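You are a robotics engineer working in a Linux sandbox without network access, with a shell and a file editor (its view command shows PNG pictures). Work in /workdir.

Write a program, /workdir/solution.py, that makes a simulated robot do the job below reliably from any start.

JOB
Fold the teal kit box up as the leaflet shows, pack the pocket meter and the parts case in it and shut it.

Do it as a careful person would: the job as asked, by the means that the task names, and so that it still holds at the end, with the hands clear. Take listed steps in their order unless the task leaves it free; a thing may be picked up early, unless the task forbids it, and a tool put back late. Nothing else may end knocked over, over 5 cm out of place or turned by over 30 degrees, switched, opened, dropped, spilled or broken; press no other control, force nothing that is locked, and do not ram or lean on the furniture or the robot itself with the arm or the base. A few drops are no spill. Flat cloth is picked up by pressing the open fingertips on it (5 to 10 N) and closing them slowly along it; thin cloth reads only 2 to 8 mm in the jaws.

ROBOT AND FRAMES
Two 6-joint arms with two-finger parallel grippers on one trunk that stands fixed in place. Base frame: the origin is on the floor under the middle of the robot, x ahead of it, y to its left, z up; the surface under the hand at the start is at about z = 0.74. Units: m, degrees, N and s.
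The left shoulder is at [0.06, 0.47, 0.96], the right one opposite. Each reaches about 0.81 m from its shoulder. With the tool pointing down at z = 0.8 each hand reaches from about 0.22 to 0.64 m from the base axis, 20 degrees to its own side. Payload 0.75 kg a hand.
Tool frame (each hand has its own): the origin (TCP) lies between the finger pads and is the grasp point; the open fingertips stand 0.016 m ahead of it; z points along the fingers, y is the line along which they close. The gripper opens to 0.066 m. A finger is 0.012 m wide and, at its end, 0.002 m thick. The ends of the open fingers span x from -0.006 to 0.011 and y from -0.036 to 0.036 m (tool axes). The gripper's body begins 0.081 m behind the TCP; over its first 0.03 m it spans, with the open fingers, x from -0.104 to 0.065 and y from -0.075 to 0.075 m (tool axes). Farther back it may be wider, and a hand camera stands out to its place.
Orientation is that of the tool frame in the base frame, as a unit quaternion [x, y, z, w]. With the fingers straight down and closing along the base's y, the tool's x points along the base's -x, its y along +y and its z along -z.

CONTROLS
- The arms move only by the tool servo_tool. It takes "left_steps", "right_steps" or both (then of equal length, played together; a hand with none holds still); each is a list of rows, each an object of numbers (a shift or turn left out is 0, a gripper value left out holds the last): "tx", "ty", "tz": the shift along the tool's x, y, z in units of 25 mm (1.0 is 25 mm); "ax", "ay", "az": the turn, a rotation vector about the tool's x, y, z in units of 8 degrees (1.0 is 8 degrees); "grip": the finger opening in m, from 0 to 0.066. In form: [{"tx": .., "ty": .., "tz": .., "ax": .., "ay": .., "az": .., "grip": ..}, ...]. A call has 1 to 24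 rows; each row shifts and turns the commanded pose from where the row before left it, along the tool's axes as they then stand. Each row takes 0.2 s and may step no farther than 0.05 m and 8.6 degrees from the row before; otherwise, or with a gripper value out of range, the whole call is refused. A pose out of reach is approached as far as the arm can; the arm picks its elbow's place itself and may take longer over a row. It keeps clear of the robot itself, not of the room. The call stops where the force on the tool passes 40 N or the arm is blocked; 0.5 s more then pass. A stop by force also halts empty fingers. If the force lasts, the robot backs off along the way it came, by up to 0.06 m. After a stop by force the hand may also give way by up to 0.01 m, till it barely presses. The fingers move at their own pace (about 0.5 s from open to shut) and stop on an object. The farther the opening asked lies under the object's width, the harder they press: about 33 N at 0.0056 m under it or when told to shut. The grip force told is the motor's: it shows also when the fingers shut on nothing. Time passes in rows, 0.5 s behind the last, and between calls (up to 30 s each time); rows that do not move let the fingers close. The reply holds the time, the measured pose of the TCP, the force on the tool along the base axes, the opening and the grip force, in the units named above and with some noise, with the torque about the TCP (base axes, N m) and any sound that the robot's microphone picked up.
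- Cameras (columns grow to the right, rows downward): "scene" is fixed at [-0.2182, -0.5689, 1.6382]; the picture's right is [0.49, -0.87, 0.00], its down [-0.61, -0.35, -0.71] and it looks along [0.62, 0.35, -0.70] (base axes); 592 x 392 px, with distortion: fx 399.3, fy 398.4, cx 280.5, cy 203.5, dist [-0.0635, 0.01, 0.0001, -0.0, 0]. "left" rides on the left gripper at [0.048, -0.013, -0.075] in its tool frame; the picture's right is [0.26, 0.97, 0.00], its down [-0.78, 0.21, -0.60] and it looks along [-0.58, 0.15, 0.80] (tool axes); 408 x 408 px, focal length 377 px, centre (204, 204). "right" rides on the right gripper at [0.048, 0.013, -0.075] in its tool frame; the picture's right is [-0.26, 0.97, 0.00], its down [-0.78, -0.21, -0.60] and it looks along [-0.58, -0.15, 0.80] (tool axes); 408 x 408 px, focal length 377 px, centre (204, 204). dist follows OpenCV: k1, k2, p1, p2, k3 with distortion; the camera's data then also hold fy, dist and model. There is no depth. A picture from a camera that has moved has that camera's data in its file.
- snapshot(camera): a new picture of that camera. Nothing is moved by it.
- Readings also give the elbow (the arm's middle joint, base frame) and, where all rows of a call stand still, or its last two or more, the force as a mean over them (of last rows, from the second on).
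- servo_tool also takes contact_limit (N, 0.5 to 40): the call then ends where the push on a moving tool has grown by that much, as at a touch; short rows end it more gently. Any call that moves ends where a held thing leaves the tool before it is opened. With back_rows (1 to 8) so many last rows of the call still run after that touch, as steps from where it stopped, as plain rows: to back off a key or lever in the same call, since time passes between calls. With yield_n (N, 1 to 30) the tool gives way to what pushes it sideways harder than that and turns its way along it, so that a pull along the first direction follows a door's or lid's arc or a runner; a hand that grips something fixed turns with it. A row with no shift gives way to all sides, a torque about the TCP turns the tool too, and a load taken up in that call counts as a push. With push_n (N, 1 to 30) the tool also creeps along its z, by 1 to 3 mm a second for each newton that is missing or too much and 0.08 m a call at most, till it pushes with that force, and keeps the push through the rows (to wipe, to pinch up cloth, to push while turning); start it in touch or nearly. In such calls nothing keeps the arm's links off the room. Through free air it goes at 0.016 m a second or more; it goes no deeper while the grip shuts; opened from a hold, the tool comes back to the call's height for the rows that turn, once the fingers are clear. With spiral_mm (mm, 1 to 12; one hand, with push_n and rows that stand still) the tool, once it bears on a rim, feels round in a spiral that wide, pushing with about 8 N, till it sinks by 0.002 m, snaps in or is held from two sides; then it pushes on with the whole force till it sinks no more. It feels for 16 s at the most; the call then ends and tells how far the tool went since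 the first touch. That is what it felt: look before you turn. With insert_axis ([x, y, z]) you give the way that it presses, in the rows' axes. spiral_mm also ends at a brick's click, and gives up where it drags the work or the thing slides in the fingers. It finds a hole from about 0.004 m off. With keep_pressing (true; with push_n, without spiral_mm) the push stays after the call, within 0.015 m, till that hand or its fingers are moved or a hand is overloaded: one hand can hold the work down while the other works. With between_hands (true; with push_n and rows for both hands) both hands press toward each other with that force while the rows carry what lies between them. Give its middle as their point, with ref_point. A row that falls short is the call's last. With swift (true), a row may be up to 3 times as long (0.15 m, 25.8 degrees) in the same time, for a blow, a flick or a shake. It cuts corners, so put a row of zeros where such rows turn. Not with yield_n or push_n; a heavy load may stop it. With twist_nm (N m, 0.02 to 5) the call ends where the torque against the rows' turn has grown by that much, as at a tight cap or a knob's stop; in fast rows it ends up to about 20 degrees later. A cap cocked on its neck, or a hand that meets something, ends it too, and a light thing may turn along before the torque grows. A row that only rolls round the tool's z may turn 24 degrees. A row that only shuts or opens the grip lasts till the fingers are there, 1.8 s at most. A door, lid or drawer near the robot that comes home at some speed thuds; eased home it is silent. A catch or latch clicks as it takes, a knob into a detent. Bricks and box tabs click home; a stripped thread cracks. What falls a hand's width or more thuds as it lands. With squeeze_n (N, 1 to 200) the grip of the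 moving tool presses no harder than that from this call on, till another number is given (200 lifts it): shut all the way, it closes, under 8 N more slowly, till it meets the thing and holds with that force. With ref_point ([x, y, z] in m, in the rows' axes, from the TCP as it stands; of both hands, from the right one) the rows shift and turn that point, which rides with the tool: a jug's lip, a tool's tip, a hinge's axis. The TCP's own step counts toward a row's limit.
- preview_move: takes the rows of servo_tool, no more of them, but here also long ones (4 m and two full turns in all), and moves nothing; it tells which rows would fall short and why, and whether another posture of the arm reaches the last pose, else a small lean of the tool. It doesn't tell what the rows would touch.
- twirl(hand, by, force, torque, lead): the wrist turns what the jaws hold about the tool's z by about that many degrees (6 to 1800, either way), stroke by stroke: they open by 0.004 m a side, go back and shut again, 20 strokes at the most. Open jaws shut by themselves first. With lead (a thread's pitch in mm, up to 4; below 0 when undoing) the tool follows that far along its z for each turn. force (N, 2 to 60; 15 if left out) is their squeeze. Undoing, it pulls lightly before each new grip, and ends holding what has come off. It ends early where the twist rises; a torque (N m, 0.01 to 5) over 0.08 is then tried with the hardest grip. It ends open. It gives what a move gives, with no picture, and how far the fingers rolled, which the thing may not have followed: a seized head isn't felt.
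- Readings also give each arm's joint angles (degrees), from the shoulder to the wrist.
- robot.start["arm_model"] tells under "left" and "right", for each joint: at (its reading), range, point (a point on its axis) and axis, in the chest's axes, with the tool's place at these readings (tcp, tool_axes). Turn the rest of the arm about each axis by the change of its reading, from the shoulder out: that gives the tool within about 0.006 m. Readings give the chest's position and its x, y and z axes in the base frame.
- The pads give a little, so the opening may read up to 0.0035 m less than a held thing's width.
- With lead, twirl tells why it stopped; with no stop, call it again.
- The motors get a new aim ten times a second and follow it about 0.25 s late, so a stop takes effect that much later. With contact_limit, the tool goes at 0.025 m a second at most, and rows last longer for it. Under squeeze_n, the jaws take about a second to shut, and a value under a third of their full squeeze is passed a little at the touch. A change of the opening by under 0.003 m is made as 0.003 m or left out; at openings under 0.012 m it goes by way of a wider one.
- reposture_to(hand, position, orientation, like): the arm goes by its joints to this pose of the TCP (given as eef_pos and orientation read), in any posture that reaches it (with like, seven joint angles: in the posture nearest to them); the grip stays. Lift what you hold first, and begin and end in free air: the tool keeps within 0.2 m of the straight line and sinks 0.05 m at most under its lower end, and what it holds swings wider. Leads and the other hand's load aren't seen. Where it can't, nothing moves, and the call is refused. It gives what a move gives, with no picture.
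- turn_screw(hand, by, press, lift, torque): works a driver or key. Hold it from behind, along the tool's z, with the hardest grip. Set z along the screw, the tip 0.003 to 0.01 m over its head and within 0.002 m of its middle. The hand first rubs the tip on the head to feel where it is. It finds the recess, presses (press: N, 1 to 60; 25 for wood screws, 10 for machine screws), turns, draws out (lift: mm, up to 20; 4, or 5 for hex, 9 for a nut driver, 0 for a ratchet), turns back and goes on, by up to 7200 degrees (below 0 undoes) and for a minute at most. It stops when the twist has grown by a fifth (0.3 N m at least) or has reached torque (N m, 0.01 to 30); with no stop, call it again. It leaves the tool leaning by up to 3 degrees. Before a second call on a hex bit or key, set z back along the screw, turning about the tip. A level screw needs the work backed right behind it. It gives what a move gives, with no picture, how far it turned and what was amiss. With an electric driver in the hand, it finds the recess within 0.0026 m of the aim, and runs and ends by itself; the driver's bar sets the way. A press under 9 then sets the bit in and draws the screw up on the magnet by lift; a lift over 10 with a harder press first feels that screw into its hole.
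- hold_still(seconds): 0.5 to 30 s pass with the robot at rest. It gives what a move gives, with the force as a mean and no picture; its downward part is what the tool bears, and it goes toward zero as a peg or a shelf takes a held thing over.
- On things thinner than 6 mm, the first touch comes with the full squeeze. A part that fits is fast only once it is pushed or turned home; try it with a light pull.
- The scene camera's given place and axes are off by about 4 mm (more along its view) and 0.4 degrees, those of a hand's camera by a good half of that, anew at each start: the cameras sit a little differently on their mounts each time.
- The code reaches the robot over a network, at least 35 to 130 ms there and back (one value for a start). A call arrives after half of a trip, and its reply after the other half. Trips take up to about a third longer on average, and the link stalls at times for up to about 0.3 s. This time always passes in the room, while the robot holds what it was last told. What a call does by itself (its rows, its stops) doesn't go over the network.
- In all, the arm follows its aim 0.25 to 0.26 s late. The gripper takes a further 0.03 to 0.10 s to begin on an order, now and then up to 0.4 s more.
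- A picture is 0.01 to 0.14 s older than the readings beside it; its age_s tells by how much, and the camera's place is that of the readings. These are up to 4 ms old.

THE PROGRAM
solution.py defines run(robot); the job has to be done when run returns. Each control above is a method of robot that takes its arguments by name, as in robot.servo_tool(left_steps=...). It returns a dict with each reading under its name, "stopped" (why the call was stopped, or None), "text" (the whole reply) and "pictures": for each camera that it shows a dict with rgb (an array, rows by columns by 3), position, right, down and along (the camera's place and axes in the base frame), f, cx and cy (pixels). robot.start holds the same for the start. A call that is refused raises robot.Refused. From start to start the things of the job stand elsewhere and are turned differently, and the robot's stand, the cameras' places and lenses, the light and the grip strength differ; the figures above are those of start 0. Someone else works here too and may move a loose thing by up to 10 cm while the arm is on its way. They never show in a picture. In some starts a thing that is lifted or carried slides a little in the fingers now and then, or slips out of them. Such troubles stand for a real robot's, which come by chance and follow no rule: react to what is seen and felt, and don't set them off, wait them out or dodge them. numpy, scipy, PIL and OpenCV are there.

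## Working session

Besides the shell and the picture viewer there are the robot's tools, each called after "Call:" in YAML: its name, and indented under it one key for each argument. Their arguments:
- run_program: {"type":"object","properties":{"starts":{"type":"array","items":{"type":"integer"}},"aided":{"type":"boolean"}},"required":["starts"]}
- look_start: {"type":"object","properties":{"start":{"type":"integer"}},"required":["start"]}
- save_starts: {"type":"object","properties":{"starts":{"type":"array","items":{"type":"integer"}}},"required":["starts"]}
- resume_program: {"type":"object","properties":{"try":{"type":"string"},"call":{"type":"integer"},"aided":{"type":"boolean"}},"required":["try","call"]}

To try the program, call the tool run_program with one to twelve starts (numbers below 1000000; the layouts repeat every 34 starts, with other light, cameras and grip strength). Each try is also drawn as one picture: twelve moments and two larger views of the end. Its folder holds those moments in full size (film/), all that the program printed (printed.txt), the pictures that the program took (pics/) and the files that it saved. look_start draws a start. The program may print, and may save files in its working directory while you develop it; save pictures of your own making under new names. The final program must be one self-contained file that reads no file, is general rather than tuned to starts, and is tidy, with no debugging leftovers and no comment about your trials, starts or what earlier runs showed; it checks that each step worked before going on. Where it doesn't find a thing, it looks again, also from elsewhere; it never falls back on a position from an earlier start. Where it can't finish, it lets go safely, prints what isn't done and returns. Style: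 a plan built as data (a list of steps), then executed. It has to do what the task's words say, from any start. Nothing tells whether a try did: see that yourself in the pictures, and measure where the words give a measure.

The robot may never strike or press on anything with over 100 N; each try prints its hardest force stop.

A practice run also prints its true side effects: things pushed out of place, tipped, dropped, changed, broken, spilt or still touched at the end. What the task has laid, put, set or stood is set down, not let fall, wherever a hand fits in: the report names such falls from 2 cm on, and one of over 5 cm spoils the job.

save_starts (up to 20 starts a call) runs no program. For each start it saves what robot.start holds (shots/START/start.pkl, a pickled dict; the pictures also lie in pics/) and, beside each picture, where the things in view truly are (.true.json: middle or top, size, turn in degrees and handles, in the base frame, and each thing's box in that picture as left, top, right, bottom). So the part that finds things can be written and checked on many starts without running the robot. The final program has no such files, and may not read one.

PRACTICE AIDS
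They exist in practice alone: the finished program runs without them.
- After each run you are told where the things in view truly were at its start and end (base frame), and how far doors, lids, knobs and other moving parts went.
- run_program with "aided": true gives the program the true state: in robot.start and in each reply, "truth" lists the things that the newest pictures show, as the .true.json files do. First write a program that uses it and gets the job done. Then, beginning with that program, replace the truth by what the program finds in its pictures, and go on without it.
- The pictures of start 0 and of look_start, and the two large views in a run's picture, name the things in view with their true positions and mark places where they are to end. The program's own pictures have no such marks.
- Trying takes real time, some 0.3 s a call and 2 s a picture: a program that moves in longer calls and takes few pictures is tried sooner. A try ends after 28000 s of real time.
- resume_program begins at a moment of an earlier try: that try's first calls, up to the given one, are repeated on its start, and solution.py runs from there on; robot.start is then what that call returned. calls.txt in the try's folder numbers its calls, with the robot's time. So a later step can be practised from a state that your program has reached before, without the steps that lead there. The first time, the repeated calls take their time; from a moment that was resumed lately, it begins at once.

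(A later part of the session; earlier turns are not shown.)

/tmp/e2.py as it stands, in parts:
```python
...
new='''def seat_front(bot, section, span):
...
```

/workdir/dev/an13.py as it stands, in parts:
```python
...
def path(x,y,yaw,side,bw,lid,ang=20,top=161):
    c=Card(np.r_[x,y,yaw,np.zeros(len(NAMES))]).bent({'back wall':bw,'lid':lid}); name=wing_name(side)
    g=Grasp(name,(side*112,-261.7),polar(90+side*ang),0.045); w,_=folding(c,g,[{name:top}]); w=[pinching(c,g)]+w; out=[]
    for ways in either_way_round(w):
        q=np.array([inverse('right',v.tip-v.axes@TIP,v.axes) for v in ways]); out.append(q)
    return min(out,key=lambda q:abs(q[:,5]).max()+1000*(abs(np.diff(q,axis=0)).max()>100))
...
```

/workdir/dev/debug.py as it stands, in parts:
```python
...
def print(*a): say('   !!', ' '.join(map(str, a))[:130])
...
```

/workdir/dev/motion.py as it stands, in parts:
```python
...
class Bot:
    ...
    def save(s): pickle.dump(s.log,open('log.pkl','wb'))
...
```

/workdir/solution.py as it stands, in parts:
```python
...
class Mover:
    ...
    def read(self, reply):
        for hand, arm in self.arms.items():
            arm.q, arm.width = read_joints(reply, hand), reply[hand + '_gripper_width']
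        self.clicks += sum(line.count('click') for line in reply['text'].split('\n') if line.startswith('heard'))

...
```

```bash
cd /workdir; cmp solution.py /tmp/solution_092.py && echo same; ls runs/092_start33 runs/092_start33/film; ls runs/092_start33/pics | tail -30; cat mont | head -30
```

```text
same
runs/092_start33:
calls.txt
film
film.png
pics
printed.txt
solution.py

runs/092_start33/film:
00_0s.png
01_36s.png
02_93s.png
03_126s.png
04_176s.png
05_252s.png
06_410s.png
07_576s.png
08_711s.png
09_837s.png
10_1052s.png
11_1219s.png
433_right.json
433_right.png
437_left.json
437_left.png
441_right.json
441_right.png
443_right.json
443_right.png
445_right.json
445_right.png
455_left.json
455_left.png
458_right.json
458_right.png
460_right.json
460_right.png
462_right.json
462_right.png
468_right.json
468_right.png
476_left.json
476_left.png
478_left.json
478_left.png
481_right.json
481_right.png
484_left.json
484_left.png
501_right.json
501_right.png
#!/usr/bin/env python3
# mont [run] pattern... : tile pictures of a run into view/a.png
import sys,glob,os,cv2,numpy as np
args=sys.argv[1:]; scale=1.0; cols=3
while args and args[0].startswith('-'):
    if args[0]=='-s': scale=float(args[1])
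    if args[0]=='-c': cols=int(args[1])
    args=args[2:]
d=sorted(glob.glob('/workdir/runs/*_start*'))[-1]
if args and '_start' in args[0]: d='/workdir/runs/'+args[0]; args=args[1:]
fs=[f for a in (args or ['pics/*.png']) for f in sorted(glob.glob(d+'/'+a))]
ims=[]
for f in fs:
    im=cv2.resize(cv2.imread(f),None,fx=scale,fy=scale,interpolation=cv2.INTER_CUBIC if scale>1 else cv2.INTER_AREA); cv2.putText(im,os.path.basename(f)[:-4],(4,14),0,0.45,(0,255,255),1); ims.append(im)
H=max(i.shape[0] for i in ims); W=max(i.shape[1] for i in ims); cols=min(cols,len(ims)); rows=-(-len(ims)//cols)
o=np.zeros((H*rows,W*cols,3),np.uint8)
for k,i in enumerate(ims): o[k//cols*H:k//cols*H+i.shape[0],k%cols*W:k%cols*W+i.shape[1]]=i
cv2.imwrite('/workdir/view/a.png',o); print(len(ims),o.shape)
```

View /workdir/runs/092_start33/film.png

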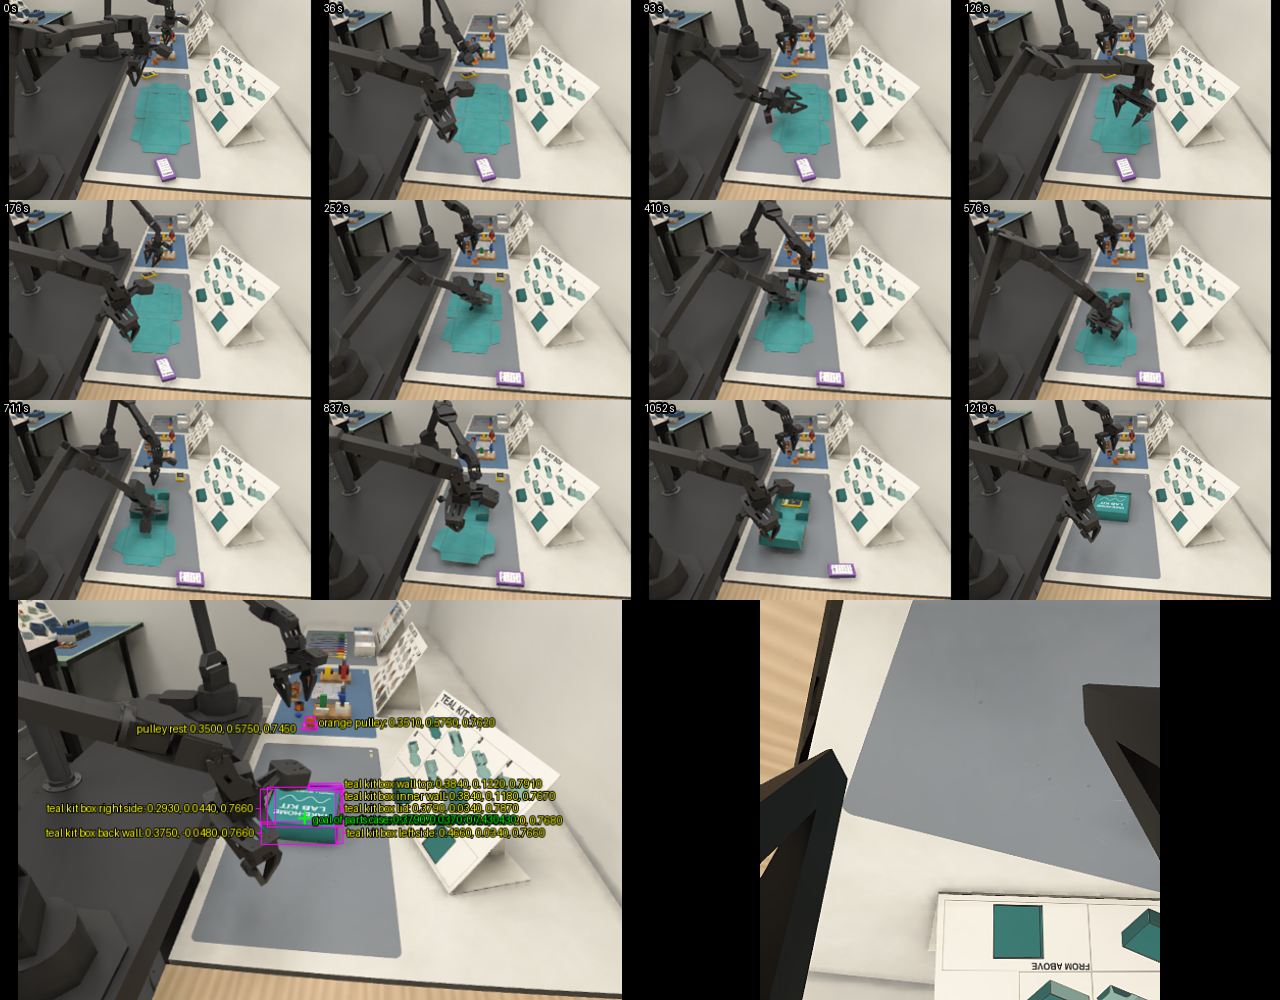

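```bash
cd /workdir; cat src/i_pack.py; tail -75 runs/092_start33/calls.txt | head -55 | cut -c1-120 | paste - - -
```

```text
# ---------------------------------------------------------------- handling the items

GRIP_HEIGHT = 0.0055
LANE = np.mgrid[0.27:0.441:0.017, -0.53:0.421:0.019].reshape(2, -1).T       # where the hands work low down


def laden(arm):
    return 0.047 < arm.width < 0.056


def check_load(arm, name):
    if not laden(arm):
        raise Trouble(f'the {name} is not in the fingers')


def carry(bot, name, pose, floor, height):
    """Take an item by its long sides, bring it to an x, y and yaw at some height and set it down on a floor."""
    start = bot.items[name]
    hand = 'left' if start[1] > 0 else 'right'
    if pose[1] * SIDE[hand] < -0.15:
        hand = OTHER[hand]
    arm, options = bot.arms[hand], []
    for tilt in (0, 15, -15, 28, -28):
        for half_turn in (-180, 0, 180):
            options += either_way_round([Way(np.r_[start[:2], TABLE + GRIP_HEIGHT], tool(start[2] + 90, tilt), OPEN),
                                         Way(np.r_[pose[:2], TABLE + GRIP_HEIGHT + floor], tool(pose[2] + 90 + half_turn, tilt), 0.046)])
    take, put = bot.choose(hand, options, thin=1, jump=200, first=0.0002)
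    bot.fly(hand, shifted(take, UP * 0.07))
    for lower in (0.028, 0):
        if not lies_at(bot.snapshot(hand), name, start, 0.005):
            raise Trouble(f'the {name} is no longer where it was seen')
        bot.move(hand, shifted(take, UP * lower), 0.007, learn=True)
    take = take._replace(grip=put.grip)
    bot.run(hand, [take] * 4)
    try:
        outline = item_points(name, start)[:16]
        arm.load = np.c_[(outline - take.tip) @ take.axes, np.full(16, 0.004)]
        check_load(arm, name)
        bot.move(hand, shifted(take, UP * height))
        check_load(arm, name)
        bot.fly(hand, shifted(put, UP * (height - floor)))
        check_load(arm, name)
        if not lies_at(bot.snapshot(hand), name, pose, 0.014, height):
            raise Trouble(f'the {name} has shifted in the fingers')
        bot.move(hand, shifted(put, UP * 0.007), 0.008, learn=True)
        bot.move(hand, shifted(put, UP * -0.0005), 0.004)
    except (Trouble, bot.robot.Refused):
        if laden(arm):                                          # back where it lay, before the fingers open
            bot.fly(hand, shifted(take, UP * height))
            bot.move(hand, take, 0.005)
        raise
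    finally:
        arm.load = None
    bot.items[name] = np.array(pose)
    bot.run(hand, [put._replace(grip=0.058)] * 3)
    bot.rise(hand, height + 0.02)


def swept(card, poses):
    """Points of the table that the card passes over on its way through poses."""
    points = []
    for pose in poses:
        for card in sweep(card, pose, 0.03):
            points += [card.points(EDGE_PANEL[::2], EDGE_POINT[::2]), card.points(FACE_PANEL[::3], FACE_POINT[::3])]
    return np.concatenate(points)[:, :2]


def room_of(name, pose, tree):
    return tree.query(item_points(name, pose)[:16, :2])[0].min()


def keep_out(bot, poses, lane):
    return cKDTree(np.r_[swept(bot.card, poses), LANE[:len(LANE) * lane]])


def in_the_way(bot, name, poses, lane):
    return 0 if room_of(name, bot.items[name], keep_out(bot, poses, lane)) > 0.02 else 3


def park(bot, name, poses, lane):
    """Put an item on a bare spot of the bench that the blank and the hands do not need."""
    side = np.sign(bot.items[name][1])
    hand = 'left' if side > 0 else 'right'
    bot.home(OTHER[hand])
    picture = bot.view(hand, np.array([0.44, 0.39 * side, TABLE]), -10 * side, 12, 0.4)
    bare = ((np.hypot(picture.green, picture.blue) < 0.14) & (picture.clear > 0)).astype(np.float32)
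    now, later = keep_out(bot, poses, lane), keep_out(bot, PLACES, True)
    own, other = (cKDTree(item_points(n, bot.items[n])[:16, :2]) for n in sorted(ITEMS, key=lambda n: n != name))

    def merit(pose):
        points = np.concatenate([item_points(name, pose, margin)[:16] for margin in (-0.015, 0.008)])
        free = (sample(bare, picture.project(points), 0) > 0.5) | (own.query(points[:, :2])[0] < 0.035)
        return (3 * min(room_of(name, pose, now), 0.032) + min(room_of(name, pose, later), 0.035) + 0.1 * free.mean()
                + 3 * min(room_of(name, pose, other), 0.03) - 0.02 * np.hypot(pose[0] - 0.45, pose[1] - 0.35 * side)
                - (gap_to_leaflet(np.c_[points, np.full(len(points), 0.04)]) < 0))

    spots = [(x, y * side, yaw) for x in np.arange(0.28, 0.545, 0.02) for y in np.arange(0.3, 0.55, 0.015) for yaw in (0, 90)]
    carry(bot, name, max(spots, key=merit), 0, 0.045)


def place_in_box(bot, name):
    """An item's x and y in the box frame, and its turn from lying lengthwise."""
    pose = bot.items[name]
    return np.r_[(np.r_[pose[:2], TABLE] - bot.card.centre) @ bot.card.axes[:, :2] * 1000, (pose[2] - bot.card.yaw) % 180 - 90]


def off_berth(bot, name, y):
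    return max(abs(place_in_box(bot, name) - (0, y, 0)) / (20, 7, 8))


def pack(bot, name, y):
    carry(bot, name, (*bot.card.at(0, y)[:2], bot.card.yaw + 90), 0.003, 0.075)


372 1023.0 s servo_tool	373 1023.1 s snapshot	374 1027.2 s servo_tool
375 1032.0 s servo_tool	376 1032.1 s snapshot	377 1035.5 s servo_tool
378 1035.6 s snapshot	379 1037.7 s servo_tool	380 1037.8 s snapshot
381 1040.9 s servo_tool	382 1044.0 s servo_tool	383 1047.7 s servo_tool
384 1047.8 s snapshot	385 1051.9 s servo_tool	386 1056.6 s servo_tool
387 1056.7 s snapshot	388 1060.7 s servo_tool	389 1060.8 s snapshot
390 1062.9 s servo_tool	391 1063.0 s snapshot	392 1064.7 s servo_tool
393 1066.2 s servo_tool	394 1068.2 s servo_tool	395 1069.0 s servo_tool
396 1071.4 s servo_tool	397 1072.3 s reposture_to	398 1076.0 s servo_tool
399 1076.9 s reposture_to	400 1080.6 s servo_tool	401 1080.7 s snapshot
402 1084.7 s servo_tool	403 1089.0 s servo_tool	404 1089.1 s snapshot
405 1092.7 s servo_tool	406 1092.8 s snapshot	407 1094.9 s servo_tool
408 1095.0 s snapshot	409 1096.7 s servo_tool	410 1098.1 s servo_tool
411 1099.6 s servo_tool	412 1105.2 s servo_tool	413 1106.4 s servo_tool
414 1106.7 s snapshot	415 1109.2 s servo_tool	416 1110.2 s servo_tool
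417 1112.0 s servo_tool	418 1114.0 s servo_tool	419 1118.9 s servo_tool
420 1121.7 s servo_tool	421 1121.8 s snapshot	422 1123.5 s servo_tool
423 1123.6 s snapshot	424 1127.0 s servo_tool	425 1129.7 s servo_tool
426 1129.8 s snapshot		
```

```bash
cd /workdir && cmp solution.py /tmp/solution_092.py && echo same && wc -l solution.py && python3 -c "import ast;ast.parse(open('solution.py').read());print('parses')" && grep -nE "open\(|pickle|truth|imwrite|\.save\(" solution.py; ls -d runs/092_*; ls runs/092_start33/film; python3 - <<'E'
import glob
from PIL import Image, ImageDraw
runs=sorted(glob.glob('runs/092_start*'))
tiles=[]
for r in runs:
    f=sorted(glob.glob(r+'/film/*.png'))[-1]
    im=Image.open(f).convert('RGB')
    print(r,f,im.size)
    im=im.resize((480,int(480*im.size[1]/im.size[0])))
    ImageDraw.Draw(im).text((5,5),r.split('_')[-1],fill=(255,0,0))
    tiles.append(im)
w,h=tiles[0].size
M=Image.new('RGB',(w*4,h*3))
for i,t in enumerate(tiles): M.paste(t,((i%4)*w,(i//4)*h))
M.save('view/ends_092.png')
E
```

```text
same
1827 solution.py
parses
runs/092_start32
runs/092_start33
runs/092_start54
runs/092_start55
runs/092_start57
runs/092_start58
runs/092_start59
runs/092_start60
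runs/092_start61
runs/092_start62
runs/092_start63
runs/092_start64
00_0s.png
01_36s.png
02_93s.png
03_126s.png
04_176s.png
05_252s.png
06_410s.png
07_576s.png
08_711s.png
09_837s.png
10_1052s.png
11_1219s.png
runs/092_start32 runs/092_start32/film/11_1209s.png (640, 400)
runs/092_start33 runs/092_start33/film/11_1219s.png (640, 400)
runs/092_start54 runs/092_start54/film/11_1138s.png (640, 400)
runs/092_start55 runs/092_start55/film/11_1136s.png (640, 400)
runs/092_start57 runs/092_start57/film/11_1169s.png (640, 400)
runs/092_start58 runs/092_start58/film/11_1206s.png (640, 400)
runs/092_start59 runs/092_start59/film/11_1123s.png (640, 400)
runs/092_start60 runs/092_start60/film/11_1153s.png (640, 400)
runs/092_start61 runs/092_start61/film/11_1160s.png (640, 400)
runs/092_start62 runs/092_start62/film/11_1182s.png (640, 400)
runs/092_start63 runs/092_start63/film/11_1167s.png (640, 400)
runs/092_start64 runs/092_start64/film/11_1109s.png (640, 400)
```

View /workdir/view/ends_092.png

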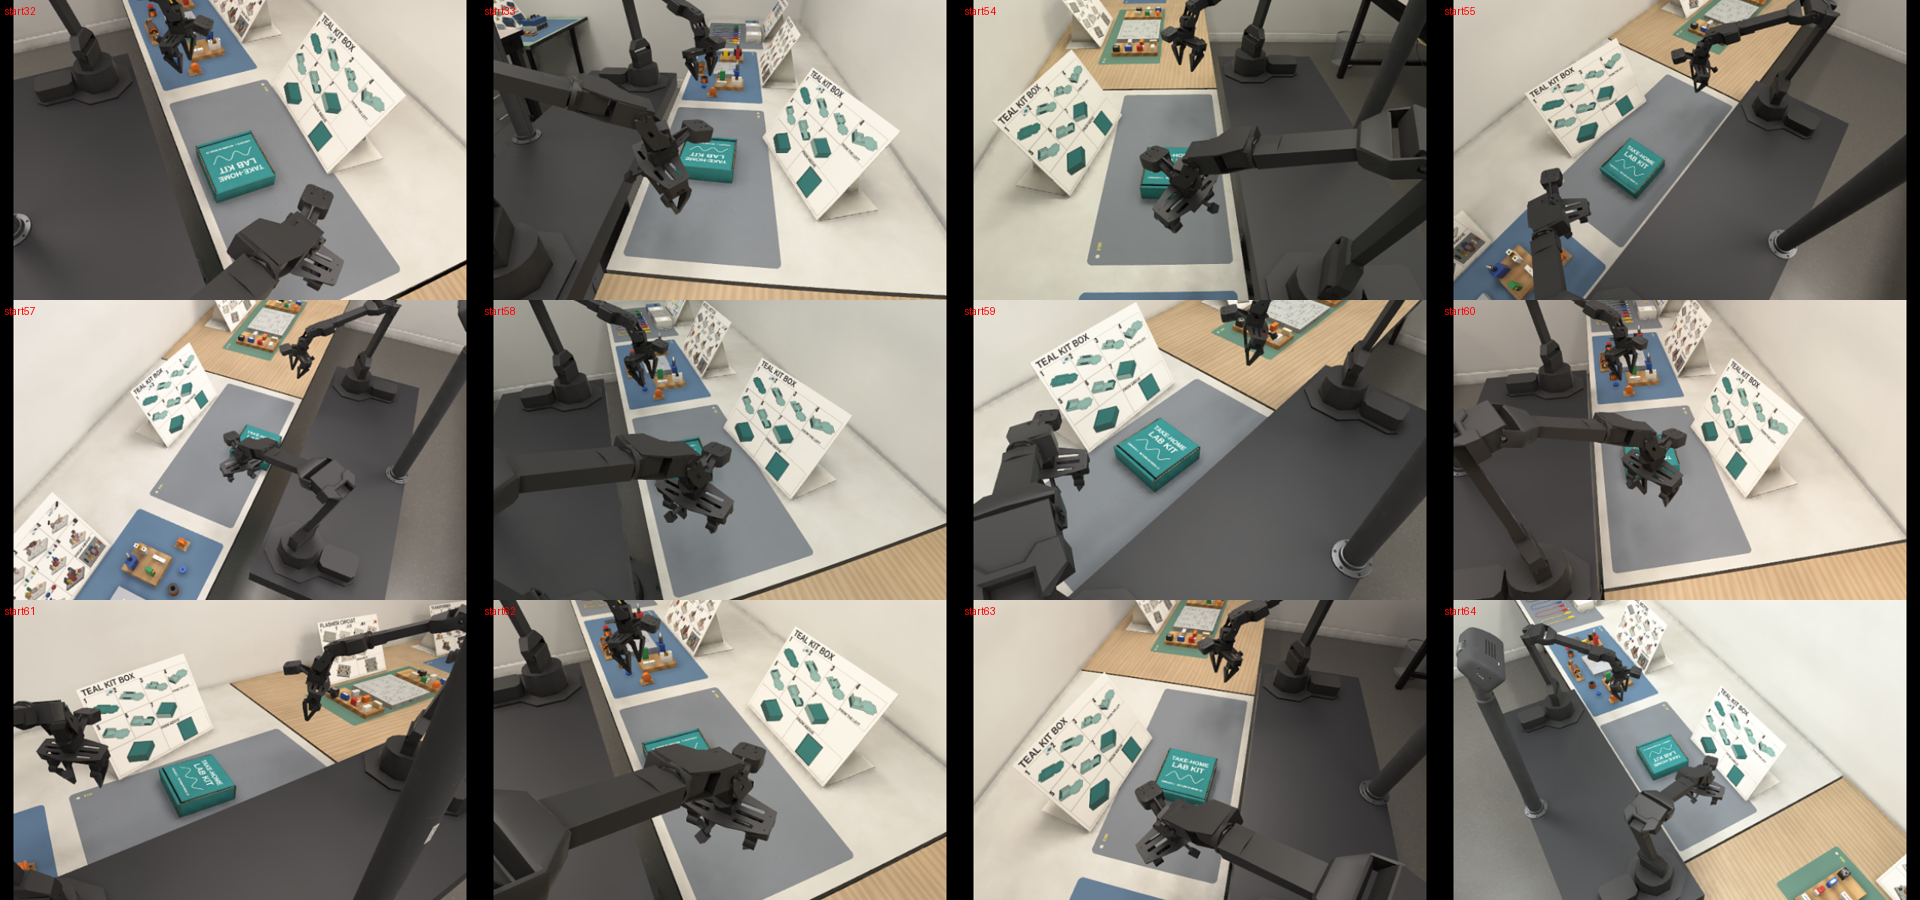

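```bash
cd /workdir && for r in runs/092_start*; do echo "== $r"; cat $r/printed.txt | tail -12; done; ls runs/092_start33/pics | sed -n '1,400p' | awk -F_ '$1>=440 && $1<=480' | grep png
```

```text
== runs/092_start32
The box is folded, packed and shut.
== runs/092_start33
pack the parts case: the parts case is no longer where it was seen
pack the parts case: the parts case is not in the fingers
The box is folded, packed and shut.
== runs/092_start54
The box is folded, packed and shut.
== runs/092_start55
The box is folded, packed and shut.
== runs/092_start57
The box is folded, packed and shut.
== runs/092_start58
The box is folded, packed and shut.
== runs/092_start59
The box is folded, packed and shut.
== runs/092_start60
The box is folded, packed and shut.
== runs/092_start61
pack the parts case: the parts case is no longer where it was seen
The box is folded, packed and shut.
== runs/092_start62
The box is folded, packed and shut.
== runs/092_start63
The box is folded, packed and shut.
== runs/092_start64
The box is folded, packed and shut.
441_right.png
443_right.png
445_right.png
455_left.png
458_right.png
460_right.png
462_right.png
468_right.png
476_left.png
478_left.png
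```

```bash
cd /workdir && python3 - <<'E'
import glob,os
from PIL import Image, ImageDraw
tiles=[]
for r in sorted(glob.glob('runs/092_start*')):
    fs=[f for f in glob.glob(r+'/pics/*.png') if 'scene' not in f]
    fs.sort(key=lambda f:int(os.path.basename(f).split('_')[0]))
    im=Image.open(fs[-1]).convert('RGB').resize((400,400))
    ImageDraw.Draw(im).text((5,5),r.split('_')[-1]+' '+os.path.basename(fs[-1]),fill=(255,0,0))
    tiles.append(im)
M=Image.new('RGB',(1600,1200))
for i,t in enumerate(tiles): M.paste(t,((i%4)*400,(i//4)*400))
M.save('view/ends_092_hand.png')
fs=[f for f in glob.glob('runs/092_start33/pics/*.png') if 425<=int(os.path.basename(f).split('_')[0])<=505]
fs.sort(key=lambda f:int(os.path.basename(f).split('_')[0]))
print(fs)
n=len(fs);c=6
M=Image.new('RGB',(c*320,((n+c-1)//c)*320))
for i,f in enumerate(fs):
    im=Image.open(f).convert('RGB').resize((320,320)); ImageDraw.Draw(im).text((5,5),os.path.basename(f),fill=(255,0,0)); M.paste(im,((i%c)*320,(i//c)*320))
M.save('view/slip33.png')
E
sed -n '440,500p' runs/092_start33/calls.txt | cut -c1-200
```

```text
['runs/092_start33/pics/426_left.png', 'runs/092_start33/pics/429_right.png', 'runs/092_start33/pics/431_right.png', 'runs/092_start33/pics/433_right.png', 'runs/092_start33/pics/437_left.png', 'runs/092_start33/pics/441_right.png', 'runs/092_start33/pics/443_right.png', 'runs/092_start33/pics/445_right.png', 'runs/092_start33/pics/455_left.png', 'runs/092_start33/pics/458_right.png', 'runs/092_start33/pics/460_right.png', 'runs/092_start33/pics/462_right.png', 'runs/092_start33/pics/468_right.png', 'runs/092_start33/pics/476_left.png', 'runs/092_start33/pics/478_left.png', 'runs/092_start33/pics/481_right.png', 'runs/092_start33/pics/484_left.png', 'runs/092_start33/pics/501_right.png']
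440 1200.6 s hold_still
441 1202.6 s servo_tool
442 1208.1 s servo_tool
443 1209.5 s servo_tool
444 1215.0 s servo_tool
445 1215.1 s snapshot
446 1219.2 s servo_tool
```

View /workdir/view/ends_092_hand.png

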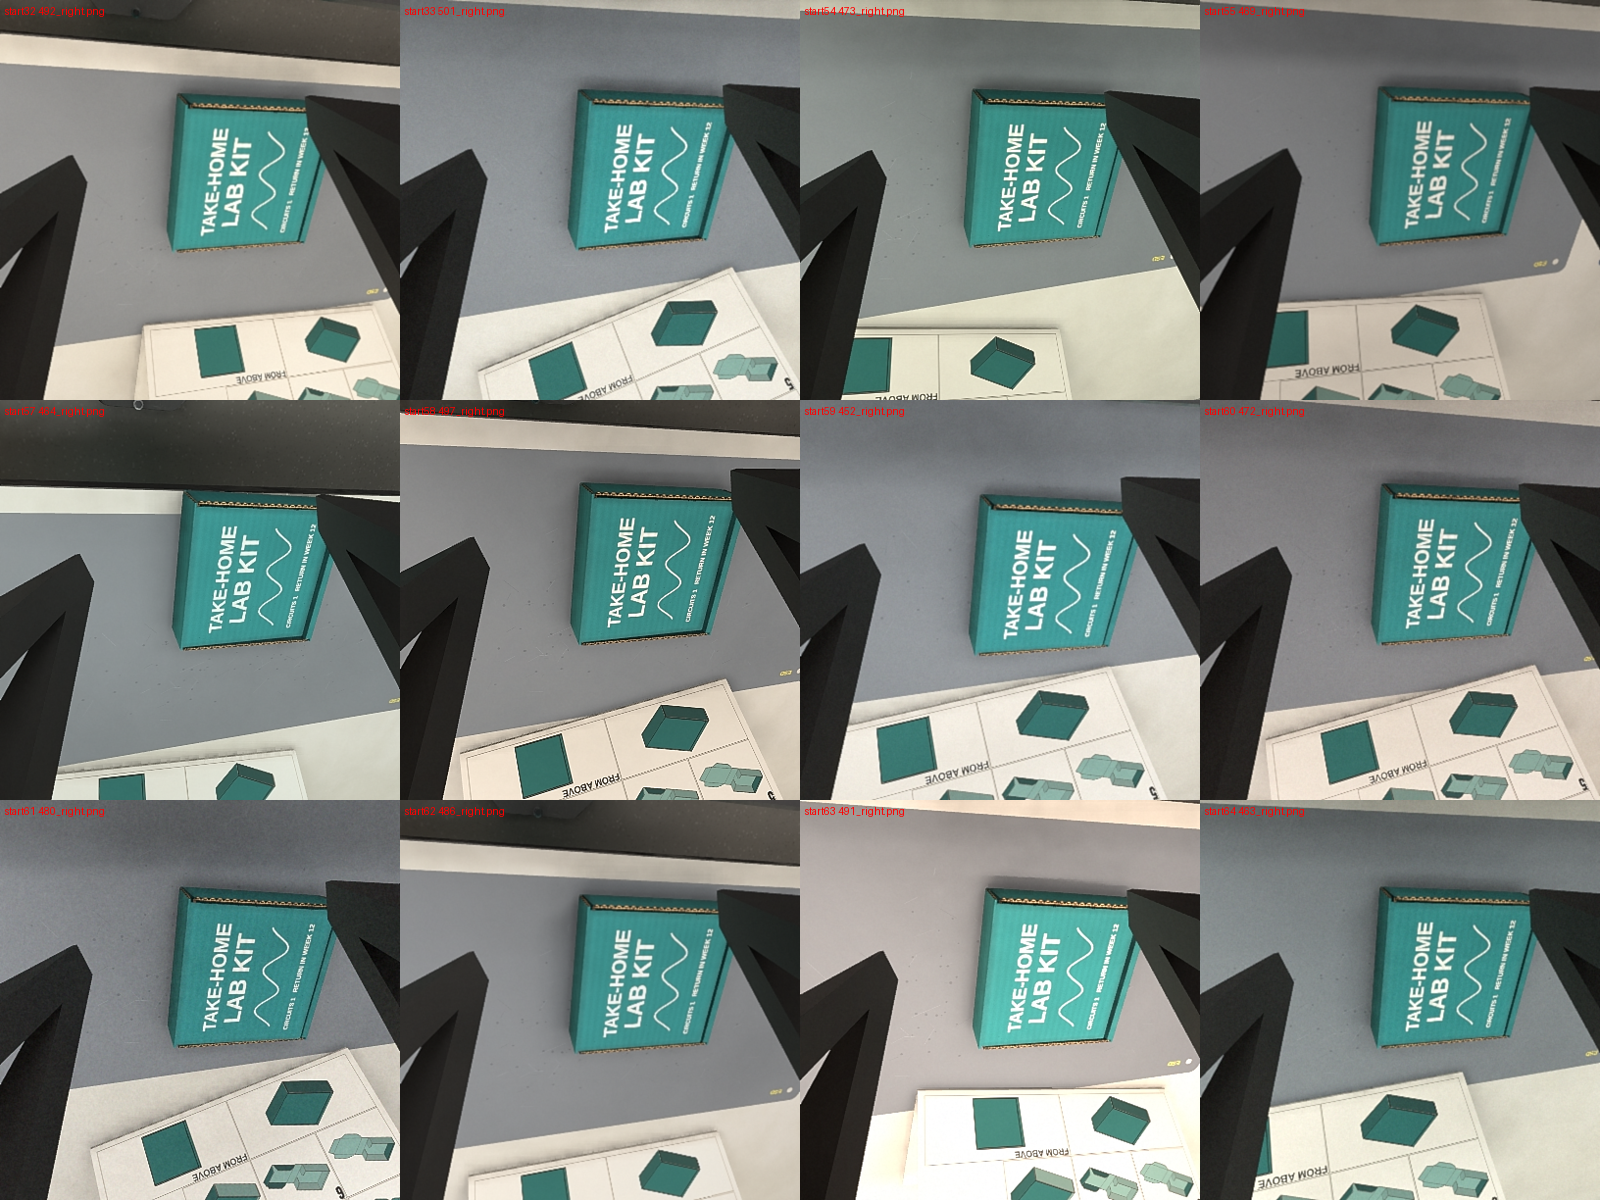

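View /workdir/view/slip33.png

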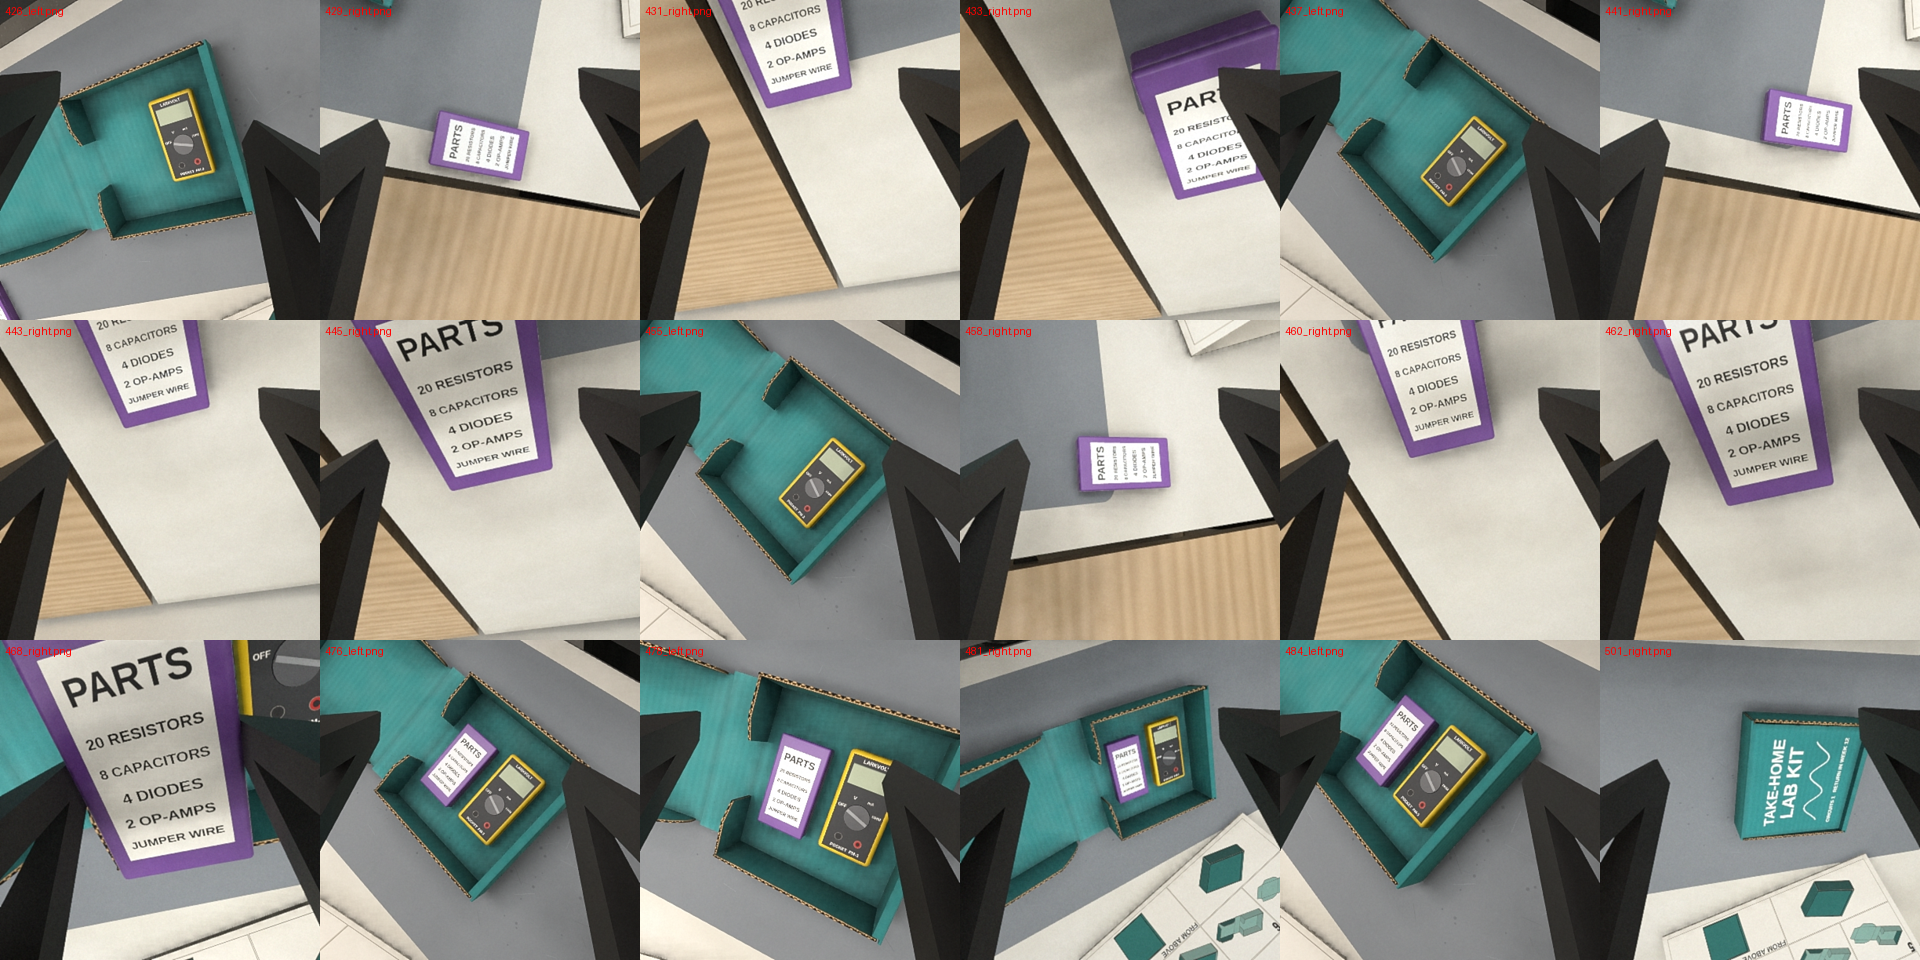

